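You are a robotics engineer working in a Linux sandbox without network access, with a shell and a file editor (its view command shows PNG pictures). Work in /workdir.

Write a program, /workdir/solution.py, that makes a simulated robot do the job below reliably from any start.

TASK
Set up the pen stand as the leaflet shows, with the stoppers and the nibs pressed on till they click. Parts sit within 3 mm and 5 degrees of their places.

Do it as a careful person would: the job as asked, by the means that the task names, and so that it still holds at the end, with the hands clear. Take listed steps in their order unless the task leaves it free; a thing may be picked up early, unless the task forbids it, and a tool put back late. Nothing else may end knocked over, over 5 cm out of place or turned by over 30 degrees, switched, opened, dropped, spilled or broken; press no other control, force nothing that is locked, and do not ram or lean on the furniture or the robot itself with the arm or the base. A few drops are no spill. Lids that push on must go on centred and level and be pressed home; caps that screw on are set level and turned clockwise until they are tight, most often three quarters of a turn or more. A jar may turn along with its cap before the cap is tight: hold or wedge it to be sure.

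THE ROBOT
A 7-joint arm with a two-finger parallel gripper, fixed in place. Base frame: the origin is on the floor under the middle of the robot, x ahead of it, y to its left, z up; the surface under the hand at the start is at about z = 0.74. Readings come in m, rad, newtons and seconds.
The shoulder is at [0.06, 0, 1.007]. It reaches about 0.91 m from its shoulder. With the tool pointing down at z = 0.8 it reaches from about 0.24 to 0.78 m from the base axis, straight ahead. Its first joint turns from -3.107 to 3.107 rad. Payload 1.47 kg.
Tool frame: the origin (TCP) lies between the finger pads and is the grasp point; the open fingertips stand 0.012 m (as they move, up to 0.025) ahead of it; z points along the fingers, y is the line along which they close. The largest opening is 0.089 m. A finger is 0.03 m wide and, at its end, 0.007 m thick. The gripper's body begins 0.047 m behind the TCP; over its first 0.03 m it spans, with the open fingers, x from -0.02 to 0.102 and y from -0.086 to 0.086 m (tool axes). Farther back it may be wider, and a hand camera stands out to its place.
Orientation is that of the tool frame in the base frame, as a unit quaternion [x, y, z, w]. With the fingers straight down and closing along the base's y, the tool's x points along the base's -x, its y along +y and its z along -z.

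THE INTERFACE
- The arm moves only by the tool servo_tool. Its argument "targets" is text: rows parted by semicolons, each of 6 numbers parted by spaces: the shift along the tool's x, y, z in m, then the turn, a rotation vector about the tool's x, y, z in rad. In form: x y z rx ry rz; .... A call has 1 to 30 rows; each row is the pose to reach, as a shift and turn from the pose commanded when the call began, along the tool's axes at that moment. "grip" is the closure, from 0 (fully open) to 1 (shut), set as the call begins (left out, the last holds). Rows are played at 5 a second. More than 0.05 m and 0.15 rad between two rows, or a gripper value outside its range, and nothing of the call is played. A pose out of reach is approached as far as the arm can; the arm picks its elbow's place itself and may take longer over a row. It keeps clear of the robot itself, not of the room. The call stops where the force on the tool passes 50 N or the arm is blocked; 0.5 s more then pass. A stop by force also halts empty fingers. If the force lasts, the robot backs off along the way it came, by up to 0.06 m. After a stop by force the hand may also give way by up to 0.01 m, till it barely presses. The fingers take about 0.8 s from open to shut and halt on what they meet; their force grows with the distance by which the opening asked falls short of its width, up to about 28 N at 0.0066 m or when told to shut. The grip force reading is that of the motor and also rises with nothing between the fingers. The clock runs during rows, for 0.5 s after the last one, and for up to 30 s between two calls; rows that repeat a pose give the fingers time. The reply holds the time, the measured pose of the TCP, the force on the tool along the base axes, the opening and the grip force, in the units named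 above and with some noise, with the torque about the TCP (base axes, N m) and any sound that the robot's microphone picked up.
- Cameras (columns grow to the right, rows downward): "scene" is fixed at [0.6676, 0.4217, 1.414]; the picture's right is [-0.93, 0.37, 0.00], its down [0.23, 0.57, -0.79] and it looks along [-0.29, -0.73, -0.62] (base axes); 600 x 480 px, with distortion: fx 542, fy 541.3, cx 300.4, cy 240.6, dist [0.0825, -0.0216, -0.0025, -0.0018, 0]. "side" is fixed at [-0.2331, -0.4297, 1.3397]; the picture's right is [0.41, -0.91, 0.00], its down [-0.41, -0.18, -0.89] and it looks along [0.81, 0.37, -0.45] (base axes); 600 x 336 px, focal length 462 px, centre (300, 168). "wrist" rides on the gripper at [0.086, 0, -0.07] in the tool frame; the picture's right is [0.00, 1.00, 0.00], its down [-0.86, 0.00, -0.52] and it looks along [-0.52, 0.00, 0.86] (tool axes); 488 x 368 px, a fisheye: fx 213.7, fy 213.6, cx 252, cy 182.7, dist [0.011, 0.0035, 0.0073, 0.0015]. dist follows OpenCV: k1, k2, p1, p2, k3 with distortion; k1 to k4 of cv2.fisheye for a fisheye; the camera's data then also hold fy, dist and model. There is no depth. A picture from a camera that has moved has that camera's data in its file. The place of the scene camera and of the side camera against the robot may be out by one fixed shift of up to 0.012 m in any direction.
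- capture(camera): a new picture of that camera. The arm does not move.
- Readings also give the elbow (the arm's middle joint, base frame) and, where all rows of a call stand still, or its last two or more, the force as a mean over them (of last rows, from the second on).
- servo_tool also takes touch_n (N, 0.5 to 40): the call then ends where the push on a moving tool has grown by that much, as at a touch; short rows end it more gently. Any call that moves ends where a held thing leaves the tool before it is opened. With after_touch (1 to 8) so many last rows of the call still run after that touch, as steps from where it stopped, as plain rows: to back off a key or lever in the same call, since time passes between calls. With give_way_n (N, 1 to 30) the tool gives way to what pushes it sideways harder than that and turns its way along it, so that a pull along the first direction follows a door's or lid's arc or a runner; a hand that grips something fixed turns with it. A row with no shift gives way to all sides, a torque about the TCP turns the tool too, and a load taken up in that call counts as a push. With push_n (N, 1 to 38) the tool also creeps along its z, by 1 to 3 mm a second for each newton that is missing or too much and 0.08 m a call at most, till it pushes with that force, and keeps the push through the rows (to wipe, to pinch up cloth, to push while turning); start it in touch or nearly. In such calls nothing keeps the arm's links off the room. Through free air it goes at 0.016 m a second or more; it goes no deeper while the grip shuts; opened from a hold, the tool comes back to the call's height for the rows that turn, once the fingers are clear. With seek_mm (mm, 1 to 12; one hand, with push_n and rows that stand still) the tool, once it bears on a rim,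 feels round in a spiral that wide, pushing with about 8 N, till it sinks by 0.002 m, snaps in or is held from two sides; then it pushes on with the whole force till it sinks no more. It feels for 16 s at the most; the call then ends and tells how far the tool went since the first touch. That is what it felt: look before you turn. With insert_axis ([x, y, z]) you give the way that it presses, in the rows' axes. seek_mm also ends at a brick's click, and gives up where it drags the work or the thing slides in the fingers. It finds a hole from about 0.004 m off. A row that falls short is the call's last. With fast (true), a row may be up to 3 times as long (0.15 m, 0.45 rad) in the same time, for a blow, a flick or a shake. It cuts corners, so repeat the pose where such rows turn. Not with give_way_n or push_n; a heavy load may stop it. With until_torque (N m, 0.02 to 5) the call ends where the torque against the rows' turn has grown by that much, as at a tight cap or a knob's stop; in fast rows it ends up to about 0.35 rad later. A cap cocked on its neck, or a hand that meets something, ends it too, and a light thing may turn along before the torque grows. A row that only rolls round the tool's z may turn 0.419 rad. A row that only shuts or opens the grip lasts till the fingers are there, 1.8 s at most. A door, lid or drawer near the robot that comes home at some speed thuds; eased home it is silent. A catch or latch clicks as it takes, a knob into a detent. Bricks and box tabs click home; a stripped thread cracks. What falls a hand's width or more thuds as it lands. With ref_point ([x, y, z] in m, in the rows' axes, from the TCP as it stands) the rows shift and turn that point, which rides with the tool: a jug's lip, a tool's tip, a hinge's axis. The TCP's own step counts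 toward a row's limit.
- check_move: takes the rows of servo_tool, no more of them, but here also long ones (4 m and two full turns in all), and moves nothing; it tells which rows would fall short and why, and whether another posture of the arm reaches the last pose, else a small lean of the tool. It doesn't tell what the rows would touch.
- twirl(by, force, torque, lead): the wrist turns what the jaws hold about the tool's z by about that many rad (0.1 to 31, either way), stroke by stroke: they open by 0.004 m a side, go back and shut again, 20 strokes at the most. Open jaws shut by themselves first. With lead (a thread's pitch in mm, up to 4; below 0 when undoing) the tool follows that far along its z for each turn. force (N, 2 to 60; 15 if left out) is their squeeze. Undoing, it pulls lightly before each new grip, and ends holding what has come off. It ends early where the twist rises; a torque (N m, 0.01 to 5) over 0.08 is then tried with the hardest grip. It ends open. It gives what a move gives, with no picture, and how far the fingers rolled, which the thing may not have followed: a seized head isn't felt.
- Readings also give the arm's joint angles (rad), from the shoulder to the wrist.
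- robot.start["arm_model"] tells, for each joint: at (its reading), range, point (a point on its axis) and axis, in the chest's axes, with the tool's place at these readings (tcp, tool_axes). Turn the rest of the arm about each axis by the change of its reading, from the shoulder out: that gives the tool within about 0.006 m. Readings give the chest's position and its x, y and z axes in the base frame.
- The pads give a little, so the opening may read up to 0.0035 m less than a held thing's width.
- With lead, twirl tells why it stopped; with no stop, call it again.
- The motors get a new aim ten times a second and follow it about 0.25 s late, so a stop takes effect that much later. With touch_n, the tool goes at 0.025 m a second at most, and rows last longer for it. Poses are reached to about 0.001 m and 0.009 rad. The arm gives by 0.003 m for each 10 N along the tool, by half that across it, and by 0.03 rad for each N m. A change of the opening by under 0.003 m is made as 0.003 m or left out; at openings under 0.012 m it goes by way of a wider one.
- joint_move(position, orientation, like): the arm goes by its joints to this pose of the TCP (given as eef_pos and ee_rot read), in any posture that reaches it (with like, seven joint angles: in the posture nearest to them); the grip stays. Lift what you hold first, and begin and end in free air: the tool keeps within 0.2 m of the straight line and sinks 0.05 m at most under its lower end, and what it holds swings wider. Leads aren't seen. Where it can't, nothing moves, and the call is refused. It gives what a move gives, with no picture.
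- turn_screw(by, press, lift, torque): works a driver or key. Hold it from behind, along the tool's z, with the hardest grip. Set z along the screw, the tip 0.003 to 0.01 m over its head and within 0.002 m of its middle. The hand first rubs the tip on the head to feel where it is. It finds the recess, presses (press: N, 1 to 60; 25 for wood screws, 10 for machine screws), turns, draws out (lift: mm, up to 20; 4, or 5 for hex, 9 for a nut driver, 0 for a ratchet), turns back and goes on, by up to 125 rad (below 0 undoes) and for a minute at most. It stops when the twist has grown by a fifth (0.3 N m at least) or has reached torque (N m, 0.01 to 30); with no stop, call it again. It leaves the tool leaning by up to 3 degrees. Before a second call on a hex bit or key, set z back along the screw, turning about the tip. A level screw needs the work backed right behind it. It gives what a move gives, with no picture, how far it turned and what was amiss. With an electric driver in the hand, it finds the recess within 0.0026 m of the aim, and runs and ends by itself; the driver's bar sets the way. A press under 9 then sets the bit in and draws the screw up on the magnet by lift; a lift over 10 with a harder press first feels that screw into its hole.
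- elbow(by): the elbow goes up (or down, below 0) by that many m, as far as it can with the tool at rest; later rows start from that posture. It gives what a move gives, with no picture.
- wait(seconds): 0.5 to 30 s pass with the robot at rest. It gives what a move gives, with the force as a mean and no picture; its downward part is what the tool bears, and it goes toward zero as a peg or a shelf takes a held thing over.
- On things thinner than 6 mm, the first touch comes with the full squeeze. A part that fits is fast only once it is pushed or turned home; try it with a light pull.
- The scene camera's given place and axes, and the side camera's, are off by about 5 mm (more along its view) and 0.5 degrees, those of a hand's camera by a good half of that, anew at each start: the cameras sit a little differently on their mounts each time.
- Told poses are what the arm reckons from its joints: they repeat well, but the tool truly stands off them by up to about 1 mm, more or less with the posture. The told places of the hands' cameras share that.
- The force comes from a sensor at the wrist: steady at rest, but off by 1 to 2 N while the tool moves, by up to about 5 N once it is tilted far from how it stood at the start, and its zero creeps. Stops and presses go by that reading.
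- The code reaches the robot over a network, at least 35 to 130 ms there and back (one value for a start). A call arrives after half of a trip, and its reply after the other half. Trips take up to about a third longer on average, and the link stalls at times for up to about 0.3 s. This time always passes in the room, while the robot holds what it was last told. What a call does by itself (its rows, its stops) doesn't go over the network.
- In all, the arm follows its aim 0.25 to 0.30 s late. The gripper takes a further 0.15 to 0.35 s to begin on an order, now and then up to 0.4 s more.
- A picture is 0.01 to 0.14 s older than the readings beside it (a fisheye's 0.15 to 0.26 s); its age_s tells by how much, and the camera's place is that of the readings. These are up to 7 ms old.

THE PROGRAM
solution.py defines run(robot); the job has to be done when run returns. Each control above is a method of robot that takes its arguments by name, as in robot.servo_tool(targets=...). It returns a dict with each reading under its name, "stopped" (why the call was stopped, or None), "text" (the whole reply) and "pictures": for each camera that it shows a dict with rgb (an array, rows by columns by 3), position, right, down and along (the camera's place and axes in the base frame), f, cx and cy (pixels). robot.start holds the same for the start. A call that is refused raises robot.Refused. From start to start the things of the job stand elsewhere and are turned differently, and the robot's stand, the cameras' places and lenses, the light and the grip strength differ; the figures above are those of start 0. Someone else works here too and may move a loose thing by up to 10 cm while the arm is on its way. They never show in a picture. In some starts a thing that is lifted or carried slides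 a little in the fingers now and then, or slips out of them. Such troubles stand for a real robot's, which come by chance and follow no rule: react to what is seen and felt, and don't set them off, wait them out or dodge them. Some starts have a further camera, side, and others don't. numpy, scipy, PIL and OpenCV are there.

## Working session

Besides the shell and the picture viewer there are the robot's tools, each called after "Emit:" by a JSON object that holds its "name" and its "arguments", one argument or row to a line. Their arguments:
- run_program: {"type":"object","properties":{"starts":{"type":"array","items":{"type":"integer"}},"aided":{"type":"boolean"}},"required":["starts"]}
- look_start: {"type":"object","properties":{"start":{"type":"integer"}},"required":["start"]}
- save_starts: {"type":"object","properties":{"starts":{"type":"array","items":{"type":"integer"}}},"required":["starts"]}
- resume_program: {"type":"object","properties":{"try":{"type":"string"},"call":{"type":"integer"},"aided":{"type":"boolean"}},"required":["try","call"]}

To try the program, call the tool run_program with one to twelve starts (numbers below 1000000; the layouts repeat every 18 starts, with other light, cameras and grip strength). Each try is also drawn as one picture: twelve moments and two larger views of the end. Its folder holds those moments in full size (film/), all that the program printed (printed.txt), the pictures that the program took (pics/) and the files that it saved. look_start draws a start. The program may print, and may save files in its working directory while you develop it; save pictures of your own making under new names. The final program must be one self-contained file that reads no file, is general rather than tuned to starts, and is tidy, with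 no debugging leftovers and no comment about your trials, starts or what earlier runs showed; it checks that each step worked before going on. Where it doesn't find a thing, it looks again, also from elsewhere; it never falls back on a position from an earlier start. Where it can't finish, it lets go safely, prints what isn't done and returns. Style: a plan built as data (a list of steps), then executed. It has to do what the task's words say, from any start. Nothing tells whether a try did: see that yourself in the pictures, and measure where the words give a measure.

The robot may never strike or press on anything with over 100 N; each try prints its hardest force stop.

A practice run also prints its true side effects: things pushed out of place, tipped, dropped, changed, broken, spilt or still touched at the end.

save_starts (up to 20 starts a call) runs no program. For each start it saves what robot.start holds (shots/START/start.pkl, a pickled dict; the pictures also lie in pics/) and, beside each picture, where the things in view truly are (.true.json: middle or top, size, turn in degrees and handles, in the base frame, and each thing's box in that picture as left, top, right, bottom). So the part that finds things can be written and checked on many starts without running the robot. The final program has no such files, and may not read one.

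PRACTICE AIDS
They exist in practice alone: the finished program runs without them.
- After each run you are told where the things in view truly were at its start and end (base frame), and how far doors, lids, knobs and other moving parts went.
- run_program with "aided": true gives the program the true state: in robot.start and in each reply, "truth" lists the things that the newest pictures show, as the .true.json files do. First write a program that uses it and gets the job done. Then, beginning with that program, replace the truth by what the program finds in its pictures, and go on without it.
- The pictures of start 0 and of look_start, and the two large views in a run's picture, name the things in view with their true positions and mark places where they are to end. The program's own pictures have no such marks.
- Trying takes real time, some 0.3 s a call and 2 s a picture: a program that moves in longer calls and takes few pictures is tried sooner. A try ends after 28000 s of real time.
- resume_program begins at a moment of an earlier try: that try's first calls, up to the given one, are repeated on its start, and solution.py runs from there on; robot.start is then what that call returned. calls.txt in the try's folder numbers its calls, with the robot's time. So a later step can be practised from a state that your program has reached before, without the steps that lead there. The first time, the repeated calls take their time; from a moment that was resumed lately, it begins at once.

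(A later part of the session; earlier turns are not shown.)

```bash
cd /workdir && cat src/10_shapes.py src/20_view.py
```

```text
"""Set up the pen stand: inkwells, stoppers, pen holders and nibs, in the leaflet's order.

Everything is found by fitting solid models of the parts to the wrist camera's
pictures. Grasps and paths are chosen against the same models. The plan is the
list PLAN at the end of this file; run() works through it and checks each step.
"""
from collections import namedtuple
from functools import cached_property, lru_cache

import cv2
import numpy as np
from scipy.spatial.transform import Rotation

MM = 0.001
DEG = np.pi / 180
X, Y, Z = np.eye(3)
TABLE_Z = 0.74
GREEN, LEATHER, WOOD, SLATE, BRASS, WHITE, RED, BLACK, HAND, PAPER = range(10)


# ------------------------------------------------------------------ geometry

def unit(v):
    return np.asarray(v) / (norm(v)[..., None] + 1e-12)


def norm(v):
    return np.sqrt(dot(v, v))


def dot(a, b):
    return np.einsum('...i,...i', a, b)


def square_to(v, axis):
    return v - axis * dot(v, axis)[..., None]


def turn(vector):
    return Rotation.from_rotvec(vector).as_matrix()


def turn_of(matrix):
    return Rotation.from_matrix(matrix).as_rotvec()


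def angle(a, b):
    return np.arccos(np.clip(dot(unit(a), unit(b)), -1, 1))


def between(a, b):
    """The least turn from direction a to direction b."""
    return unit(np.cross(a, b)) * angle(a, b)


def heading(v):
    return np.arctan2(v[1], v[0])


def wrap(a):
    return (a + np.pi) % (2 * np.pi) - np.pi


def grid(*axes):
    return np.stack(np.meshgrid(*axes, indexing='ij'), -1).reshape(-1, len(axes))


def ring_of(count):
    a = (np.arange(count) + 0.5) * 2 * np.pi / count
    return np.stack([np.cos(a), np.sin(a), 0 * a], 1)


class Pose:
    """A place p and axes R; calling it maps points out of its frame."""

    def __init__(self, p=(0, 0, 0), R=np.eye(3)):
        self.p, self.R = np.array(p, float), np.array(R, float)

    def __call__(self, points):
        return np.asarray(points) @ self.R.T + self.p

    def __matmul__(self, other):
        return Pose(self(other.p), self.R @ other.R)

    def local(self, points):
        return (points - self.p) @ self.R

    def inverse(self):
        return Pose(-self.p @ self.R, self.R.T)

    def shifted(self, by):
        return Pose(self.p + by, self.R)

    @property
    def axis(self):
        return self.R[:, 2]

    @property
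    def tilt(self):
        return angle(self.axis, Z)


def slab(origin, rays, low, high):
    """Where rays enter and leave a box."""
    step = 1 / np.where(np.abs(rays) < 1e-9, 1e-9, rays)
    a, b = (low - origin) * step, (high - origin) * step
    return np.maximum(np.minimum(a, b).max(1), 0), np.maximum(a, b).min(1)


class Box:
    """A box between two corners (mm), with the round holes of its top face."""

    def __init__(self, low, high, stuff, holes=(), frame=Pose(), sharp='top sides'):
        self.low, self.high = np.array(low) * MM, np.array(high) * MM
        self.stuff, self.frame = stuff, frame
        size = self.high - self.low
        lines = []
        for k, (i, j) in enumerate(((1, 2), (0, 2), (0, 1))):
            count = int(np.clip(size[k] / (3 * MM), 3, 40))
            for a in (self.low, self.high):
                for b in (self.low, self.high):
                    if ('sides' if k == 2 else 'top' if b is self.high else 'foot') in sharp:
                        points = np.zeros((count, 3))
                        points[:, k] = self.low[k] + size[k] * np.linspace(0.06, 0.94, count)
                        points[:, i], points[:, j] = a[i], b[j]
                        lines.append((points, np.tile(np.eye(3)[k], (count, 1))))
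        for x, y, radius in holes:
            ring = ring_of(int(16 + 2 * radius))
            lines.append(((ring * radius + (x, y, high[2])) * MM, np.cross(Z, ring)))
        self.lines = lines

    def distance(self, points):
        d = np.maximum(self.low - points, points - self.high)
        return norm(np.maximum(d, 0)) + np.minimum(d.max(-1), 0)

    def hit(self, origin, rays, shrink=0.0):
        enter, leave = slab(origin, rays, self.low + shrink, self.high - shrink)
        return np.where(enter < leave, enter, np.inf), np.full(len(rays), self.stuff)

    def outline(self, eye):
        return self.lines

    def skin(self, spacing):
        points = grid(*(np.linspace(a, b, int(np.ceil((b - a) / spacing)) + 1) for a, b in zip(self.low, self.high)))
        return self.frame(points[self.distance(points) > -1e-6])


class Lathe:
    """A turned solid. Its profile lists (radius mm, height mm, stuff from there on, sharp)."""
    CELL, MARGIN = 0.2 * MM, 16 * MM

    def __init__(self, profile, frame=Pose()):
        self.frame = frame
        self.rz = np.array([row[:2] for row in profile]) * MM
        (_, bottom), (radius, top) = self.rz.min(0), self.rz.max(0)
        self.low, self.high = np.array([-radius, -radius, bottom]), np.array([radius, radius, top])
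        r, z = np.meshgrid(np.arange(0, radius + self.MARGIN, self.CELL),
                           np.arange(bottom - self.MARGIN, top + self.MARGIN, self.CELL), indexing='ij')
        grid = np.stack([r, z], -1)
        gaps, inside = [], np.zeros(r.shape, bool)
        for a, b in zip(self.rz[:-1], self.rz[1:]):
            along = np.clip((grid - a) @ (b - a) / ((b - a) @ (b - a)), 0, 1)
            gaps.append(norm(grid - a - along[..., None] * (b - a)))
            if a[1] != b[1]:
                inside ^= ((a[1] > z) != (b[1] > z)) & (r < a[0] + (z - a[1]) * (b[0] - a[0]) / (b[1] - a[1]))
        self.field = np.min(gaps, 0) * np.where(inside, -1, 1)
        self.stuffs = np.array([row[2] for row in profile])[np.argmin(gaps, 0)]
        self.lines = []
        for r, z, _, sharp in profile:
            if sharp:
                ring = ring_of(int(16 + 2 * r))
                self.lines.append(((ring * r + Z * z) * MM, np.cross(Z, ring)))

    def cells(self, points):
        i = np.hypot(points[..., 0], points[..., 1]) / self.CELL
        j = (points[..., 2] - self.low[2] + self.MARGIN) / self.CELL
        ci, cj = np.minimum(i, self.field.shape[0] - 1), np.clip(j, 0, self.field.shape[1] - 1)
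        return ((ci + 0.5).astype(int), (cj + 0.5).astype(int)), np.hypot(i - ci, j - cj) * self.CELL

    def distance(self, points):
        cell, beyond = self.cells(points)
        d = self.field[cell]
        return np.where(beyond > 0, np.hypot(d, beyond), d)

    def hit(self, origin, rays, shrink=0.0):
        depth, stuff = np.full(len(rays), np.inf), np.zeros(len(rays), int)
        enter, leave = slab(origin, rays, self.low, self.high)
        k = np.flatnonzero(enter < leave)
        if len(k):
            t = enter[k, None] + (leave - enter)[k, None] * np.linspace(0, 1, 40)
            points = origin + t[..., None] * rays[k, None]
            solid = self.distance(points) < -shrink
            rows, first = np.arange(len(k)), solid.argmax(1)
            depth[k] = np.where(solid.any(1), t[rows, first], np.inf)
            stuff[k] = self.stuffs[self.cells(points[rows, first])[0]]
        return depth, stuff

    def outline(self, eye):
        lines = list(self.lines)
        reach, bearing = np.hypot(eye[0], eye[1]) + 1e-9, heading(eye)
        for a, b in zip(self.rz[:-1], self.rz[1:]):
            dr, dz = b - a
            if dz < 1.9 * MM:
                continue
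            cosine = (a[0] + dr * (eye[2] - a[1]) / dz) / reach
            if abs(cosine) < 0.97:
                count = max(2, int(dz / (1.6 * MM)))
                rz = a + (b - a) * ((np.arange(count) + 0.5) / count)[:, None]
                for side in (-1, 1):
                    phi = bearing + side * np.arccos(cosine)
                    out = np.array([np.cos(phi), np.sin(phi), 0])
                    lines.append((rz[:, :1] * out + rz[:, 1:] * Z, np.tile(unit(dr * out + dz * Z), (count, 1))))
        return lines

    def skin(self, spacing):
        rz = np.vstack([np.linspace(a, b, int(norm(b - a) / spacing) + 1, endpoint=False)
                        for a, b in zip(self.rz[:-1], self.rz[1:])])
        return np.vstack([ring_of(1 + int(2 * np.pi * r / spacing)) * r + z * Z for r, z in rz])


class NibTube(Lathe):
    """A tube whose upper part is cut away to a point on its -y side."""
    RADIUS, SHOULDER, LENGTH = 3.8 * MM, 20 * MM, 38 * MM

    def __init__(self):
        r, top = self.RADIUS / MM, self.LENGTH / MM
        super().__init__([(0, 0, BRASS, 0), (r, 0, BRASS, 1), (r, top, BRASS, 0), (0, top, BRASS, 0)])
        z = np.linspace(self.SHOULDER + 0.2 * MM, self.LENGTH - 0.3 * MM, 18)
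        for side in (-1, 1):
            points = np.stack([side * np.sqrt(self.RADIUS ** 2 - self.cut(z) ** 2), self.cut(z), z], 1)
            self.lines.append((points, unit(np.gradient(points, axis=0))))

    def cut(self, z):
        return self.RADIUS * (2 * ((self.LENGTH - np.clip(z, 0, self.LENGTH)) / (self.LENGTH - self.SHOULDER)) ** 2 - 1)

    def distance(self, points):
        return np.maximum(super().distance(points), 0.8 * (points[..., 1] - self.cut(points[..., 2])))

    def outline(self, eye):
        return [(p[self.distance(p) < 0.3 * MM], t[self.distance(p) < 0.3 * MM]) for p, t in super().outline(eye)]


class Thing:
    """Some solids at a pose."""

    def __init__(self, kind, pose, solids=None):
        self.kind, self.pose = kind, pose
        self.solids = solids or MODELS[kind]

    @property
    def middle(self):
        return self.pose(self.solids[0].frame((self.solids[0].low + self.solids[0].high) / 2))

    @property
    def standing(self):
        return abs(self.pose.axis[2]) > np.cos(10 * DEG)

    @property
    def radius(self):
        """That of a ball about the middle which holds the thing."""
        return norm(self.solids[0].high - self.solids[0].low) / 2 + 0.02 * (len(self.solids) > 1)

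    def distance(self, points):
        return np.min([s.distance((self.pose @ s.frame).local(points)) for s in self.solids], 0)

    def outline(self, eye):
        """Points on the edges that show from the eye, with the edges' directions."""
        points, tangents = [], []
        for solid in self.solids:
            frame = self.pose @ solid.frame
            for p, t in solid.outline(frame.local(eye)):
                points.append(frame(p))
                tangents.append(t @ frame.R.T)
        return np.vstack(points), np.vstack(tangents)


def cast(things, eye, rays, shrink=0.0):
    """The depth and the stuff that each ray meets first; the table lies under everything."""
    depth = (TABLE_Z - shrink - eye[2]) / np.minimum(rays[:, 2], -1e-3)
    stuff = np.full(len(rays), GREEN)
    for thing in things:
        for solid in thing.solids:
            frame = thing.pose @ solid.frame
            d, s = solid.hit(frame.local(eye), rays @ frame.R, shrink)
            nearer = d < depth
            depth, stuff = np.where(nearer, d, depth), np.where(nearer, s, stuff)
    return depth, stuff


# -------------------------------------------------------------------- models

WELLS = [(-30, -16), (30, -16)]
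SOCKETS = [(-64, 30), (64, 30)]
RACK = {'nib': [(0, -75, 30), (0, -25, 30)], 'black holder': [(0, 25, 6)], 'red holder': [(0, 75, 6)]}
SLATE_TOP, SOCKET_TOP, BLOCK_TOP = 24, 58, 30
SOCKET = [(0, 24, BRASS, 0), (10.9, 24, BRASS, 1), (10.9, 25.8, BRASS, 0), (8.1, 28, BRASS, 0), (8.1, 53, BRASS, 0),
          (9.7, 57, BRASS, 0), (9.7, 58, BRASS, 1), (7.7, 58, BRASS, 1), (5.2, 50, BRASS, 0), (5.2, 26, BRASS, 0),
          (0, 26, BRASS, 0)]
LEAFLET_LEAN = 30 * DEG


def holder(stuff):
    return [Lathe([(0, 0, stuff, 0), (4.4, 0, stuff, 1), (4.4, 30, stuff, 0), (5.6, 80, stuff, 0), (5.3, 104.2, BRASS, 0),
                   (6, 104.3, BRASS, 1), (6, 120.6, BRASS, 1), (2.7, 120.6, BRASS, 0), (2.7, 128.4, BRASS, 1),
                   (2, 129, BRASS, 0), (0, 129, BRASS, 0)])]


MODELS = {
    'board': [Box((-193.9, -128.9, 0), (193.9, 128.9, 9.9), WOOD, sharp='top'),
              Box((-186.9, -121.9, 0), (186.9, 121.9, 10), LEATHER, sharp='top')],
    'base': [Box((-85, -55, 0), (85, 55, 6), SLATE, sharp=''),
             Box((-82, -52, 0), (82, 52, SLATE_TOP), SLATE, [(x, y, 17.4) for x, y in WELLS], sharp='top')]
            + [Lathe(SOCKET, Pose((x * MM, y * MM, 0))) for x, y in SOCKETS],
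    'block': [Box((-22.1, -98, 0), (22.1, 98, BLOCK_TOP), WOOD)],
    'leaflet': [Box((-212, 0, 0), (212, 3, 306), PAPER, frame=Pose(R=turn(-LEAFLET_LEAN * X)), sharp='top sides foot')],
    'inkwell': [Lathe([(0, 0, WHITE, 0), (15.7, 0, WHITE, 0), (16.9, 1.2, WHITE, 1), (16.9, 15, WHITE, 0),
                       (21, 17.4, WHITE, 1), (21, 21.7, WHITE, 1), (21, 25.5, WHITE, 1), (20.9, 28, WHITE, 0),
                       (20, 32.2, WHITE, 1), (18, 33, WHITE, 0), (10.3, 33, WHITE, 0), (9.6, 32.8, SLATE, 1),
                       (9.6, 5, SLATE, 0), (0, 5, SLATE, 0)])],
    'stopper': [Lathe([(0, 0, WOOD, 0), (9, 0, WOOD, 1), (9.8, 1.2, WOOD, 0), (9.8, 7, BRASS, 0), (14.6, 7, BRASS, 1),
                       (14.6, 10.2, BRASS, 1), (4.8, 12, BRASS, 0), (4.8, 15, BRASS, 0), (7.4, 17.2, BRASS, 1),
                       (7.4, 26.4, BRASS, 1), (4, 27.8, BRASS, 0), (0, 28, BRASS, 0)])],
    'black holder': holder(BLACK),
    'red holder': holder(RED),
    'nib': [NibTube()],
}

FULL_GAP = 0.0889
PAD = 16


def tip_of(gap):
    """How far the fingertips stand ahead of the TCP; they swing on an arc."""
    return np.sqrt(0.055 ** 2 - (0.0355 - (FULL_GAP - gap) / 2) ** 2) - 0.030


def fingers(gap, grow=0):
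    """The boxes of both fingers and their links, in the tool frame."""
    y, z = gap / 2 / MM, tip_of(gap) / MM
    boxes = []
    for low, high in (((-PAD, y, z - 45), (PAD, y + 7, z)), ((-9, y + 7, z - 45), (9, y + 13.5, z - 9)),
                      ((-PAD, y, z - 62), (PAD, y + 20, z - 40)), ((-9, y, z - 95), (9, y + 42, z - 55))):
        for side in (0, np.pi):
            boxes.append(Box(np.array(low) - grow, np.array(high) + grow, HAND, frame=Pose(R=turn(side * Z)), sharp=''))
    return boxes


PALM = [Box((-23, -52, -110), (23, 52, -47), HAND, sharp=''), Box((-36, -50, -190), (36, 50, -110), HAND, sharp='')]
FITTINGS = [Box((-56, -19, -120), (-23, 19, -82), HAND, sharp=''),
            Box((-14, -13, -26), (14, 13, 0), HAND, frame=Pose((0.086, 0, -0.074), turn(-31 * DEG * Y)), sharp=''),
            Box((-60, -7, -22), (-14, 7, -10), HAND, frame=Pose((0.086, 0, -0.074), turn(-31 * DEG * Y)), sharp='')]


# -------------------------------------------------------------------- pictures

# The shades of each stuff: log red/green, log blue/green and log brightness, then their spreads.
SHADES = {
    GREEN: [(-0.26, -0.25, 4.4, 0.10, 0.08, 0.35), (-0.16, -0.16, 5.0, 0.05, 0.05, 0.22)],
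    LEATHER: [(0.71, -0.57, 3.7, 0.07, 0.16, 0.30), (0.57, -0.31, 4.3, 0.05, 0.06, 0.18), (0.48, -0.21, 4.6, 0.05, 0.05, 0.18)],
    WOOD: [(0.42, -1.12, 3.8, 0.04, 0.20, 0.27), (0.34, -0.69, 4.5, 0.04, 0.10, 0.18), (0.27, -0.40, 4.9, 0.04, 0.08, 0.20)],
    SLATE: [(0.03, -0.08, 3.4, 0.18, 0.15, 0.50), (-0.03, 0.00, 4.6, 0.04, 0.05, 0.28)],
    BRASS: [(0.34, -1.65, 3.6, 0.08, 0.28, 0.33), (0.25, -1.05, 4.3, 0.05, 0.18, 0.27), (0.20, -0.70, 4.8, 0.05, 0.12, 0.26),
            (0.13, -0.40, 5.2, 0.05, 0.12, 0.18)],
    WHITE: [(0.15, -0.22, 4.3, 0.12, 0.11, 0.35), (0.04, -0.07, 5.2, 0.05, 0.06, 0.25), (0.01, -0.03, 5.5, 0.04, 0.05, 0.20)],
    RED: [(1.30, -1.22, 3.4, 0.12, 0.20, 0.25), (1.05, -0.85, 4.0, 0.14, 0.25, 0.30)],
    BLACK: [(0.50, -0.75, 2.8, 0.16, 0.28, 0.22), (0.15, -0.20, 3.3, 0.15, 0.20, 0.30)],
    HAND: [(0.11, -0.45, 3.1, 0.15, 0.28, 0.53)],
    PAPER: [(0.10, -0.16, 4.8, 0.05, 0.07, 0.30), (0.05, -0.08, 5.3, 0.04, 0.05, 0.22)],
}


def tones(rgb):
    logs = np.log(cv2.GaussianBlur(rgb, (0, 0), 0.7) + 6)
    return np.stack([logs[..., 0] - logs[..., 1], logs[..., 2] - logs[..., 1], logs.mean(-1)], -1)


def likelihoods(tone):
    """The log likelihood of each stuff for each of these tones."""
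    return np.stack([np.max([-4.5 * np.log1p((((tone - shade[:3]) / shade[3:]) ** 2).sum(-1) / 6) - np.log(shade[3:]).sum()
                             for shade in np.float32(SHADES[stuff])], 0) for stuff in sorted(SHADES)], -1)


class Camera:
    """What is learnt about the wrist camera: how it sits on its mount, and its colour cast."""

    def __init__(self):
        self.mount, self.tint = Pose(), np.zeros(3, np.float32)

    def balance(self, views):
        """Take the colour cast from the table top and the board's leather."""
        tone = np.vstack([tones(view.rgb)[::5, ::5].reshape(-1, 3) for view in views])
        for width in (2.5, 2, 1.5):
            offs = [tone - SHADES[stuff][-1][:3] for stuff in (GREEN, LEATHER)]
            offs = [off[norm((off - self.tint) / (0.05, 0.05, 0.3)) < width] for off in offs]
            if min(map(len, offs)) > 50:
                self.tint = np.mean([np.median(off, 0) for off in offs], 0).astype(np.float32)


class View:
    """One picture of the wrist camera."""

    def __init__(self, picture, told, camera, tool, gap):
        self.rgb = picture['rgb'].astype(np.float32)
        self.focal = np.array([picture['f'], picture.get('fy', picture['f'])])
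        self.centre = np.array([picture['cx'], picture['cy']])
        self.dist = np.array(picture['dist'], float)
        self.told, self.camera = told, camera
        self.hand = Thing('hand', tool, fingers(gap, grow=2) + PALM)
        self.size = np.array(self.rgb.shape[1::-1])

    @property
    def pose(self):
        return self.told @ self.camera.mount

    @cached_property
    def matches(self):
        """How well each pixel suits each stuff, from 0 to 1."""
        logs = likelihoods(tones(self.rgb) - self.camera.tint)
        return np.clip(1 + (logs - np.maximum(logs.max(-1, keepdims=True), 1)) / 6, 0, 1)

    @cached_property
    def clear(self):
        """The pixels that show the room, not the hand or the lens's rim."""
        pixels = np.stack(np.meshgrid(*(np.arange(1.5, n, 4) for n in self.size)), -1)
        free = cast([self.hand], self.pose.p, self.rays(pixels).reshape(-1, 3))[1].reshape(pixels.shape[:2]) != HAND
        free = cv2.erode((free & self.inside(pixels, 0)).astype(np.uint8), np.ones((3, 3)), borderValue=0)
        return cv2.resize(free, tuple(self.size), interpolation=cv2.INTER_NEAREST) > 0

    def cells(self, points):
        """The rows and columns at which the points show."""
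        q = np.clip(self.project(points) + 0.5, 0, self.size - 1).astype(int)
        return q[..., 1], q[..., 0]

    def bend(self, theta):
        return theta * np.polyval([*self.dist[::-1], 1], theta ** 2)

    def project(self, points):
        q = self.pose.local(points)
        r = np.hypot(q[..., 0], q[..., 1]) + 1e-12
        return q[..., :2] * (self.bend(np.arctan2(r, q[..., 2])) / r)[..., None] * self.focal + self.centre

    def rays(self, pixels):
        q = (pixels - self.centre) / self.focal
        r = norm(q) + 1e-12
        table = np.linspace(0, 1.6, 400)
        theta = np.interp(r, self.bend(table), table)
        return np.concatenate([q * (np.sin(theta) / r)[..., None], np.cos(theta)[..., None]], -1) @ self.pose.R.T

    def inside(self, pixels, margin=5):
        return (((pixels > margin) & (pixels < self.size - margin)).all(-1)
                & (norm(pixels - self.centre) < 0.485 * self.size[0] - margin))

    def sample(self, image, pixels):
        q = pixels.astype(np.float32)
        return cv2.remap(image, q[..., 0], q[..., 1], cv2.INTER_CUBIC, borderMode=cv2.BORDER_REPLICATE)

    def visible_edges(self, thing, others):
        """The thing's edge points that nothing hides, with their directions."""
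        eye = self.pose.p
        points, tangents = thing.outline(eye)
        keep = self.inside(self.project(points)) & (norm(np.cross(unit(points - eye), tangents)) > 0.2)
        points, tangents = points[keep], tangents[keep]
        depth, _ = cast([thing, self.hand, *others], eye, unit(points - eye), shrink=0.25 * MM)
        keep = depth > norm(points - eye) - 0.8 * MM
        return points[keep], tangents[keep]

    def find_edges(self, points, tangents, reach):
        """For each point: the picture's normal, the offset of the real edge along it and its strength."""
        pixels = self.project(points)
        along = unit(self.project(points + tangents * 0.2 * MM) - pixels)
        normal = np.stack([-along[:, 1], along[:, 0]], 1)
        steps = np.arange(-reach - 1, reach + 1.01, 0.5)
        line = pixels[:, None] + steps[:, None] * normal[:, None]
        colours = sum(self.sample(self.rgb, line + s * along[:, None]) for s in (-1, 0, 1)) / 3
        slope = norm(colours[:, 2:] - colours[:, :-2]) / np.sqrt(colours[:, 1:-1].mean(-1).clip(0) + 15)
        peak = (slope[:, 1:-1] >= slope[:, 2:]) & (slope[:, 1:-1] > slope[:, :-2])
        merit = peak * np.sqrt(slope[:, 1:-1]) * np.exp(-(steps[2:-2] / reach) ** 2)
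        rows, k = np.arange(len(points)), merit.argmax(1) + 1
        a, b, c = slope[rows, k - 1], slope[rows, k], slope[rows, k + 1]
        offset = steps[k + 1] + 0.25 * np.clip((c - a) / (2 * b - a - c + 1e-9), -1, 1)
        return normal, offset, np.where(merit.max(1) > 0, b, 0)


def fit(views, things, sigmas, others=(), reaches=(4, 3, 2, 1.5, 1.5), mount_sigma=None):
    """Move the things (and, with mount_sigma, the camera) till their edges meet those of the pictures.

    sigmas holds for each thing how far it may be off: six figures (shift, turn)
    and the axes that they refer to. Returns each thing's share of edges found.
    """
    n = 6 * len(things) + 6
    prior, moved = np.zeros((n, n)), np.zeros(n)
    for k, (sigma, axes) in enumerate([*sigmas, (mount_sigma or [1e-7] * 6, np.eye(3))]):
        frame = np.kron(np.eye(2), axes)
        prior[6 * k:6 * k + 6, 6 * k:6 * k + 6] = frame @ np.diag(np.array(sigma, float) ** -2) @ frame.T
    for reach in reaches:
        rows, offsets, weights, owners = [np.zeros((0, n))], [np.zeros(0)], [np.zeros(0)], [np.zeros(0)]
        for view in views:
            camera = view.pose
            for k, thing in enumerate(things):
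                points, tangents = view.visible_edges(thing, [t for t in (*things, *others) if t is not thing])
                if len(points) < 4:
                    continue
                normal, offset, strength = view.find_edges(points, tangents, reach)
                pixels = view.project(points)
                g = np.stack([np.sum((view.project(points + 1e-5 * e) - pixels) * normal, 1) for e in np.eye(3)], 1) / 1e-5
                row = np.zeros((len(points), n))
                row[:, 6 * k:6 * k + 6] = np.hstack([g, np.cross(points - thing.pose.p, g)])
                row[:, -6:] = -np.hstack([g @ camera.R, np.cross(points - camera.p, g) @ camera.R])
                rows.append(row)
                offsets.append(offset)
                weights.append(np.clip(strength / 1.5, 0, 1) ** 2)
                owners.append(np.full(len(points), k))
        rows, offsets, weights, owners = np.vstack(rows), *map(np.concatenate, (offsets, weights, owners))
        step = np.zeros(n)
        for scale in (1.0, 0.6, 0.4, 0.3, 0.3):
            w = weights / (1 + ((offsets - rows @ step) / (scale * reach)) ** 2) ** 2
            step = np.linalg.solve(rows.T @ (rows * w[:, None]) + prior, rows.T @ (w * offsets) - prior @ moved)
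        moved += step
        for k, thing in enumerate(things):
            thing.pose = Pose(thing.pose.p + step[6 * k:6 * k + 3], turn(step[6 * k + 3:6 * k + 6]) @ thing.pose.R)
        if mount_sigma:
            views[0].camera.mount = views[0].camera.mount @ Pose(step[-6:-3], turn(step[-3:]))
    found = (np.abs(offsets - rows @ step) < 0.7) & (weights > 0.15)
    return [found[owners == k].sum() / max(np.sum(owners == k), 12) for k in range(len(things))]
```

```bash
cd /workdir && cat src/25_find.py src/27_scene.py
```

```text
# -------------------------------------------------------------- finding things

STOCK = {'inkwell': 2, 'stopper': 2, 'black holder': 1, 'red holder': 1, 'nib': 2}
REST_TILTS = {'inkwell': (0, 76, 90, 180), 'stopper': (0, 51, 113, 180), 'black holder': (89,), 'red holder': (89,),
              'nib': (90,)}
TELLTALE = {'inkwell': WHITE, 'stopper': BRASS, 'black holder': BLACK, 'red holder': RED, 'nib': BRASS}
WORKSPACE = np.array([(0.22, -0.42), (1.0, 0.66)])
SURE = 0.38
HALF_TURN = Pose(R=turn(np.pi * Z))
LONG_REACHES, SHORT_REACHES = (5, 3, 2, 1.5), (3, 2, 1.5, 1.5)
FLAT = ([0.01, 0.01, 1e-5, 1e-4, 1e-4, 0.1], np.eye(3))
NEARLY_FLAT = ([0.01, 0.01, 3e-4, 2e-3, 2e-3, 0.1], np.eye(3))
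NUDGES = [Pose(side * way * far, turn(yaw * DEG * Z)) for far, yaw in ((10 * MM, 0), (15 * MM, 3), (15 * MM, -3))
          for way in (X, Y) for side in (-1, 1)]


def floor_at(points, things):
    """The height of the flat top under each point."""
    height = np.full(points.shape[:-1], TABLE_Z)
    for thing in things:
        if thing.kind in ('board', 'base', 'block'):
            box, local = thing.solids[thing.kind == 'base'], thing.pose.local(points)
            over = (np.abs(local[..., :2]) < box.high[:2]).all(-1)
            height = np.where(over, np.maximum(height, thing.pose.p[2] + box.high[2]), height)
    return height


def resting(kind, middle, tilt, bearing, floor):
    """A part at rest with its middle over a point, its top leaning by tilt towards the bearing."""
    part = Thing(kind, Pose(R=turn(bearing * Z) @ turn(tilt * Y)))
    radii, heights = part.solids[0].rz.T
    lowest = np.min(heights * np.cos(tilt) - radii * abs(np.sin(tilt)))
    part.pose = Pose([*(middle[:2] - part.middle[:2]), floor - lowest], part.pose.R)
    return part


def leeway(part, shift=3 * MM):
    """How far a part at rest may be from where it is thought to be, as fit() takes it."""
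    if part.standing:
        return [shift, shift, 2e-4, 2e-3, 2e-3, 0.05 if part.kind == 'nib' else 1e-4], np.eye(3)
    across = unit(np.cross(Z, part.pose.axis))
    return [shift, shift, 1 * MM, 1e-3, 0.03, 0.1], np.stack([np.cross(across, Z), across, Z], 1)


def seat_leeway(part):
    """A pen holder has play in its socket, and a nib rides on it."""
    shift, lean = {'nib': (1, 0.02), 'black holder': (0.5, 0.02), 'red holder': (0.5, 0.02)}.get(part.kind, (1, 2e-3))
    return [shift * MM, shift * MM, 2e-4, lean, lean, 0.05 if part.kind == 'nib' else 1e-4], np.eye(3)


def nudges_of(part):
    """Small moves, in its own frame, from which to fit a part anew."""
    if part.standing:
        return [Pose(way * 2.5 * MM) for way in ring_of(4)]
    middle, across = part.pose.local(part.middle), unit(np.cross(Z, part.pose.axis)) @ part.pose.R
    return [Pose(middle + along * MM * Z, turn(tip * DEG * across)) @ Pose(-middle)
            for along in (0, -2.5, 2.5, -5, 5) for tip in (0, -14, 14)][1:]


def search_face(views, kind, places, height):
    """The best of the places (x, y, yaw) for a thing that shows a large face of one stuff."""
    box = MODELS[kind][kind in ('board', 'base')]
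    span = box.high - box.low
    shares = grid(np.linspace(0, 1, 6), np.linspace(0, 1, 6))
    rim = shares[(np.abs(shares - 0.5) == 0.5).any(1)]
    across = [0, 2] if kind == 'leaflet' else [0, 1]
    probes = np.tile(box.high, (len(shares) + len(rim), 1))
    probes[:, across] = box.low[across] + np.vstack([8 * MM + shares * (span[across] - 16 * MM),
                                                     -10 * MM + rim * (span[across] + 20 * MM)])
    probes = box.frame(probes) + height * Z
    weights = np.r_[np.full(len(shares), 1 / len(shares)), np.full(len(rim), -1 / len(rim))]
    grounds = [stuff for stuff in (GREEN, LEATHER) if stuff != box.stuff]
    maps = [(view.matches[..., box.stuff] - view.matches[..., grounds].max(-1)) * view.clear for view in views]

    def merit(places):
        c, s = np.cos(places[:, 2:]), np.sin(places[:, 2:])
        points = np.stack([places[:, :1] + c * probes[:, 0] - s * probes[:, 1],
                           places[:, 1:2] + s * probes[:, 0] + c * probes[:, 1], 0 * c + probes[:, 2]], -1)
        return sum(image[view.cells(points)] for view, image in zip(views, maps)) @ weights / len(views)

    merits = merit(places)
    places = np.array([places[np.argmax(merits - 9 * (places[:, 2] != yaw))] for yaw in np.unique(places[:, 2])])
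    for step, keep in ((10 * MM, 12), (5 * MM, 4), (2.5 * MM, 2)):
        best = places[np.argsort(-merit(places))[:keep]]
        places = (best[:, None] + grid(*[np.arange(-2, 3)] * 3) * (step, step, 6 * step)).reshape(-1, 3)
    merits = merit(places)
    x, y, yaw = places[merits.argmax()]
    return Thing(kind, Pose((x, y, height), turn(yaw * Z))) if merits.max() > 0.25 else None


def refit(thing, views, others, sigma, nudges, reaches=LONG_REACHES, enough=0.8, margin=0.03):
    """Fit the thing from its pose and from nudged ones, and keep the best. Returns the share of edges found."""
    start, best, first = thing.pose, (-1, thing.pose), -1
    for nudge in (Pose(), *nudges):
        thing.pose = start @ nudge
        share = fit(views, [thing], [sigma], [t for t in others if t is not thing], reaches)[0]
        if share > max(best[0], first + margin):
            best = share, thing.pose
        first = share if first < 0 else first
        if share > enough:
            break
    share, thing.pose = best
    return share


class Patch:
    """The pixels round a ball in one view, with how much better each stuff suits them than what lies behind."""

    def __init__(self, view, middle, radius, others, across=36):
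        self.view, self.eye = view, view.pose.p
        reach = view.focal[0] * 1.15 * radius / max(norm(middle - self.eye), 1.5 * radius)
        self.step = max(1, int(2 * reach / across))
        offsets = np.arange(-int(reach / self.step) - 1, int(reach / self.step) + 2) * self.step
        self.width = len(offsets)
        pixels = np.round(view.project(middle)).astype(int) + grid(offsets, offsets)
        self.corner, self.rays = pixels[0], view.rays(pixels)
        self.depth, behind = cast([*others, view.hand], self.eye, self.rays)
        columns, rows = np.clip(pixels, 0, view.size - 1).T
        self.open = view.inside(pixels, 2)
        self.matches = view.matches[rows, columns]
        before = np.where(behind == PAPER, 0.85, self.matches[np.arange(len(pixels)), behind])
        self.gains = (self.matches - before[:, None]) * self.open[:, None]

    def cover(self, thing):
        """The pixels that the thing would fill, and with what."""
        depth, stuff = cast([thing], self.eye, self.rays)
        k = np.flatnonzero((stuff != GREEN) & (depth < self.depth + 1 * MM) & self.open)
        return k, stuff[k]

    def slid(self, thing, shifts):
        """The gain in pixels for the thing moved by each of the shifts."""
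        k, stuff = self.cover(thing)
        moves = np.round((self.view.project(thing.middle + shifts) - self.view.project(thing.middle)) / self.step).astype(int)
        i, j = (np.clip(a + b[:, None], 0, self.width - 1) for a, b in zip(np.divmod(k, self.width), moves.T))
        return self.gains[i * self.width + j, stuff].sum(1) * self.step ** 2


def colour_check(thing, views, others):
    """How well the thing's colours suit the pictures, how much better than its absence would, and its pixel count."""
    total = np.zeros(3)
    for view in views:
        if view.inside(view.project(thing.middle), -20):
            patch = Patch(view, thing.middle, thing.radius, [t for t in others if t is not thing], 60)
            k, stuff = patch.cover(thing)
            total += np.array([patch.matches[k, stuff].sum(), patch.gains[k, stuff].sum(), len(k)]) * patch.step ** 2
    return total[0] / max(total[2], 1), total[1] / max(total[2], 1), total[2]


def table_top(views):
    """The outline of the table's top, as far as it shows."""
    points = grid(*(np.arange(a - 0.1, b + 0.1, 0.01) for a, b in WORKSPACE.T), [TABLE_Z])
    votes = np.array([(view.matches[..., GREEN][view.cells(points)] > 0.9, view.clear[view.cells(points)]) for view in views])
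    green = (votes[:, 0] & votes[:, 1]).sum(0) > 0.6 * votes[:, 1].sum(0)
    green = cv2.morphologyEx(green.reshape(len(np.unique(points[:, 0])), -1).astype(np.uint8), cv2.MORPH_OPEN, np.ones((3, 3)))
    return cv2.convexHull(points[green.ravel() > 0, :2].astype(np.float32))


def within(outline, points):
    """How far the points lie inside an outline."""
    return np.array([cv2.pointPolygonTest(outline, (float(x), float(y)), True) for x, y in points[:, :2]])


def spots(views, kind, things, table, count):
    """Places where the pictures show a part's colour and the known things don't account for it."""
    radius = MODELS[kind][0].high[0]
    cell = min(radius / 2, 4 * MM)
    board = next(t for t in things if t.kind == 'board')
    axes = [np.arange(max(a, c - 0.36), min(b, c + 0.36), cell) for (a, b), c in zip(WORKSPACE.T, board.pose.p)]
    points = grid(*axes, [TABLE_Z])
    points[:, 2] = floor_at(points, things) + 0.85 * radius
    gain, seen = np.zeros(len(points)), np.zeros(len(points))
    for view in views:
        cells = view.cells(points)
        matches, clear = view.matches[cells], view.clear[cells]
        k = np.flatnonzero(clear & (matches[:, TELLTALE[kind]] > 0.5))
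        depth, behind = cast(things, view.pose.p, unit(points[k] - view.pose.p))
        gain[k] += (matches[k, TELLTALE[kind]] - np.where(behind == PAPER, 0.9, matches[k, behind])) * (depth > norm(points[k] - view.pose.p))
        seen += clear
    level = cv2.GaussianBlur((gain / (seen + 0.5)).reshape(len(axes[0]), -1), (0, 0), max(radius / 2, 4 * MM) / cell).ravel()
    found = []
    for _ in range(60):
        best = points[level.argmax()]
        if level.max() < 0.05 or len(found) == count:
            break
        level[norm(points[:, :2] - best[:2]) < 25 * MM] = 0
        hidden = any((np.abs(t.pose.local(best)[:2] - (0, 0.2)) < (0.25, 0.2)).all() for t in things if t.kind == 'leaflet')
        if within(table, best[None])[0] > 0 and not hidden:
            found.append(best)
    return found


def make_out(kind, spot, views, others):
    """How sure it is that a part of this kind is at a spot, and the part in the pose that suits the pictures best."""
    sample = Thing(kind, Pose())
    views = sorted((view for view in views if view.clear[view.cells(spot)]), key=lambda view: norm(view.pose.p - spot))[:4]
    if len(views) < 2:
        return 0, None
    play = max(10 * MM, 0.7 * sample.radius * ('holder' in kind))
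    patches = [Patch(view, spot, sample.radius + play, others, 110 if 'holder' in kind else 48) for view in views]
    steps = np.linspace(-play, play, 31 if 'holder' in kind else 11)
    shifts, rivals = grid(steps, steps, [0]), []
    for floor in np.unique(floor_at(spot + ring_of(8) * 15 * MM, others)):
        borne = (floor_at((spot + shifts)[:, None] + ring_of(4) * 3 * MM, others) == floor).any(1)
        for tilt in REST_TILTS[kind]:
            guesses = []
            for bearing in np.arange(0, 360, 360 if tilt % 180 == 0 else 5 if 'holder' in kind else 15):
                part = resting(kind, spot, tilt * DEG, bearing * DEG, floor)
                gains = borne * sum(patch.slid(part, shifts) for patch in patches)
                guesses.append((gains.max(), Thing(kind, part.pose.shifted(shifts[gains.argmax()]))))
            guesses.sort(key=lambda guess: -guess[0])
            rivals += guesses[:1] + [g for g in guesses if angle(g[1].pose.axis, guesses[0][1].pose.axis) > 0.8][:1]
    rivals.sort(key=lambda rival: -rival[0])
    results = []
    for gain, part in rivals[:8]:
        if gain > 0.6 * max(rivals[0][0], 0):
            edges = fit(views, [part], [leeway(part)], others, SHORT_REACHES)[0]
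            _, contrast, pixels = colour_check(part, views, others)
            results.append((contrast * pixels * edges, part))
    if not results:
        return 0, None
    part = max(results, key=lambda result: result[0])[1]
    sure = confirm(part, views, others)
    suits, contrast, _ = colour_check(part, views, others)
    return sure * np.sqrt(suits) * np.clip(contrast / (0.2 if kind == 'nib' else 0.35), 0, 1), part


def confirm(part, views, others, seated=False, nudges=()):
    """Fit a part where it is expected; returns how sure it is that the part is there, from 0 to 1."""
    sigma, nudges = (seat_leeway(part), nudges) if seated else (leeway(part), nudges_of(part))
    edges = refit(part, views, others, sigma, nudges, SHORT_REACHES)
    suits, contrast, _ = colour_check(part, views, others)
    return edges * np.sqrt(suits) * np.clip(1 + 2 * contrast, 0, 1)


def follow_slide(part, view, others, pads, swings):
    """Fit a held part, which may have slid down between the pads or swung about them; says if it shows well enough."""
    down, pivot, hinge = -Z @ part.pose.R, part.pose.local(pads.p), pads.R[:, 1] @ part.pose.R
    moves = [(by, 0) for by in (2.5, 5, 7.5, 10)] + [(by, tip) for by in (0, 4) for tip in (8, -8, 16, -16) if swings]
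    nudges = [Pose(pivot + by * MM * down, turn(tip * DEG * hinge)) @ Pose(-pivot) for by, tip in moves]
    across = unit(np.cross(pads.R[:, 1], Z))
    sigma = [0.25 * MM, 0.25 * MM, 1 * MM, 0.002, 0.02 if swings else 0.002, 0.002]
    axes = np.stack([across, np.cross(Z, across), Z], 1)
    return refit(part, [view], others, (sigma, axes), nudges, SHORT_REACHES, enough=0.75, margin=0.15) > 0.4


class Trouble(Exception):
    """Something did not go as planned."""


def find_board(views):
    places = grid(*(np.arange(a, b, 0.025) for a, b in WORKSPACE.T), np.arange(0, 180, 15) * DEG)
    return search_face(views, 'board', places, TABLE_Z)


def find_fixtures(views):
    """The board, the base, the block and the leaflet. Fitting them also shows how the camera sits on its mount."""
    board = find_board(views)
    if not board:
        raise Trouble('the board is not in sight')
    level = TABLE_Z + 10 * MM
    offsets = np.arange(-0.3, 0.3, 0.02)
    places = grid(board.pose.p[0] + offsets, board.pose.p[1] + offsets, np.arange(0, 180, 15) * DEG)
    base, block = (search_face(views, kind, places, level) for kind in ('base', 'block'))
    if not (base and block):
        raise Trouble('the base or the block is not in sight')
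    base = max((base, Thing('base', base.pose @ HALF_TURN)), key=lambda t: colour_check(t, views, [board, block])[0])
    fit(views, [board, base], [FLAT, FLAT], [block], (8, 5, 3, 2), mount_sigma=[4 * MM] * 3 + [0.008] * 3)
    refit(block, views, [board, base], FLAT, NUDGES)
    shares = fit(views, [board, base, block], [FLAT, NEARLY_FLAT, FLAT], (), (2, 1.5, 1.5),
                 mount_sigma=[2 * MM] * 3 + [0.004] * 3)
    if shares[1] < 0.5:
        raise Trouble('the base is not seen clearly')
    yaw, back, aside = grid(np.arange(0, 360, 10) * DEG, np.arange(0.16, 0.45, 0.03), np.arange(-0.2, 0.21, 0.04)).T
    places = np.stack([board.pose.p[0] - np.sin(yaw) * back + np.cos(yaw) * aside,
                       board.pose.p[1] + np.cos(yaw) * back + np.sin(yaw) * aside, yaw], 1)
    leaflet = search_face(views, 'leaflet', places, TABLE_Z)
    if leaflet:
        refit(leaflet, views, [board, base, block], FLAT, NUDGES, enough=0.95)
    return [thing for thing in (board, base, block, leaflet) if thing]


class Scene:
    """What is where: all things but the one in the hand, and which of them sit in the plan's places."""

    def __init__(self, plan, views, in_hand=None, refuted=(), tried=()):
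        self.views, self.things, self.refuted = views, find_fixtures(views), refuted
        self.table = table_top(views)
        self.placed = {'base': self.get('base')}
        for step in plan:
            if step.on in self.placed:
                part = Thing(step.kind, self.seat(step))
                riders = [Thing(s.kind, part.pose @ Pose(np.array(s.at) * MM)) for s in plan if s.on == step.name]
                facings = [Pose(R=R) for R in SPINS[9::9] if step.kind == 'nib']
                sure = confirm(part, views, self.things + riders, True, facings)
                if sure > (0.33 if step.name in tried else 0.48) and self.is_home(part, step):
                    self.place(part, step)
        wanted = {kind: count - sum(t.kind == kind for t in self.things) - (kind == in_hand) for kind, count in STOCK.items()}
        racked = self.racked(wanted)
        self.things += [part for _, part in racked]
        self.complete = all([self.find_loose(kind, wanted[kind], [r for r in racked if r[1].kind == kind]) for kind in STOCK])

    def get(self, kind):
        return next(thing for thing in self.things if thing.kind == kind)

    def without(self, *things):
        return [thing for thing in self.things if thing not in things]

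    def loose(self, kind):
        return [thing for thing in self.things if thing.kind == kind and thing not in self.placed.values()]

    def seat(self, step):
        return Pose(self.placed[step.on].pose(np.array(step.at) * MM), self.placed['base'].pose.R)

    def is_home(self, part, step):
        seat = self.seat(step)
        return norm(part.pose.p - seat.p) < 3 * MM and angle(part.pose.axis, seat.axis) < 5 * DEG

    def place(self, part, step):
        self.things.append(part)
        self.placed[step.name] = part

    def racked(self, wanted):
        """The parts on the block, each with how sure that is; they also tell which way round the block stands."""
        block, choices = self.get('block'), []
        for pose in (block.pose, block.pose @ HALF_TURN):
            parts = [Thing(kind, pose @ Pose(np.array(place) * MM)) for kind in RACK if wanted[kind] for place in RACK[kind]]
            found = [(confirm(part, self.views, self.things + parts), part) for part in parts]
            choices.append([(sure, part) for sure, part in found if sure > 0.45])
        return max(choices, key=lambda found: sum(sure for sure, _ in found))

    def find_loose(self, kind, count, found):
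        """Keep the likeliest `count` parts of a kind, looking beyond those found if need be; says if all are there."""
        if len(found) < count:
            for spot in spots(self.views, kind, self.things, self.table, count + 2):
                sure, part = make_out(kind, spot, self.views, self.things)
                sure *= 0.7 ** sum(norm(place - spot) < 20 * MM for place in self.refuted)
                if sure > 0.35 and all(norm(part.middle - other.middle) > 1.5 * part.solids[0].high[0] for _, other in found):
                    found.append((sure, part))
                    self.things.append(part)
                if sum(sure > 0.55 for sure, _ in found) >= count:
                    break
        found.sort(key=lambda entry: -entry[0])
        self.things = self.without(*(part for _, part in found[count:]))
        return len(found) >= count
```

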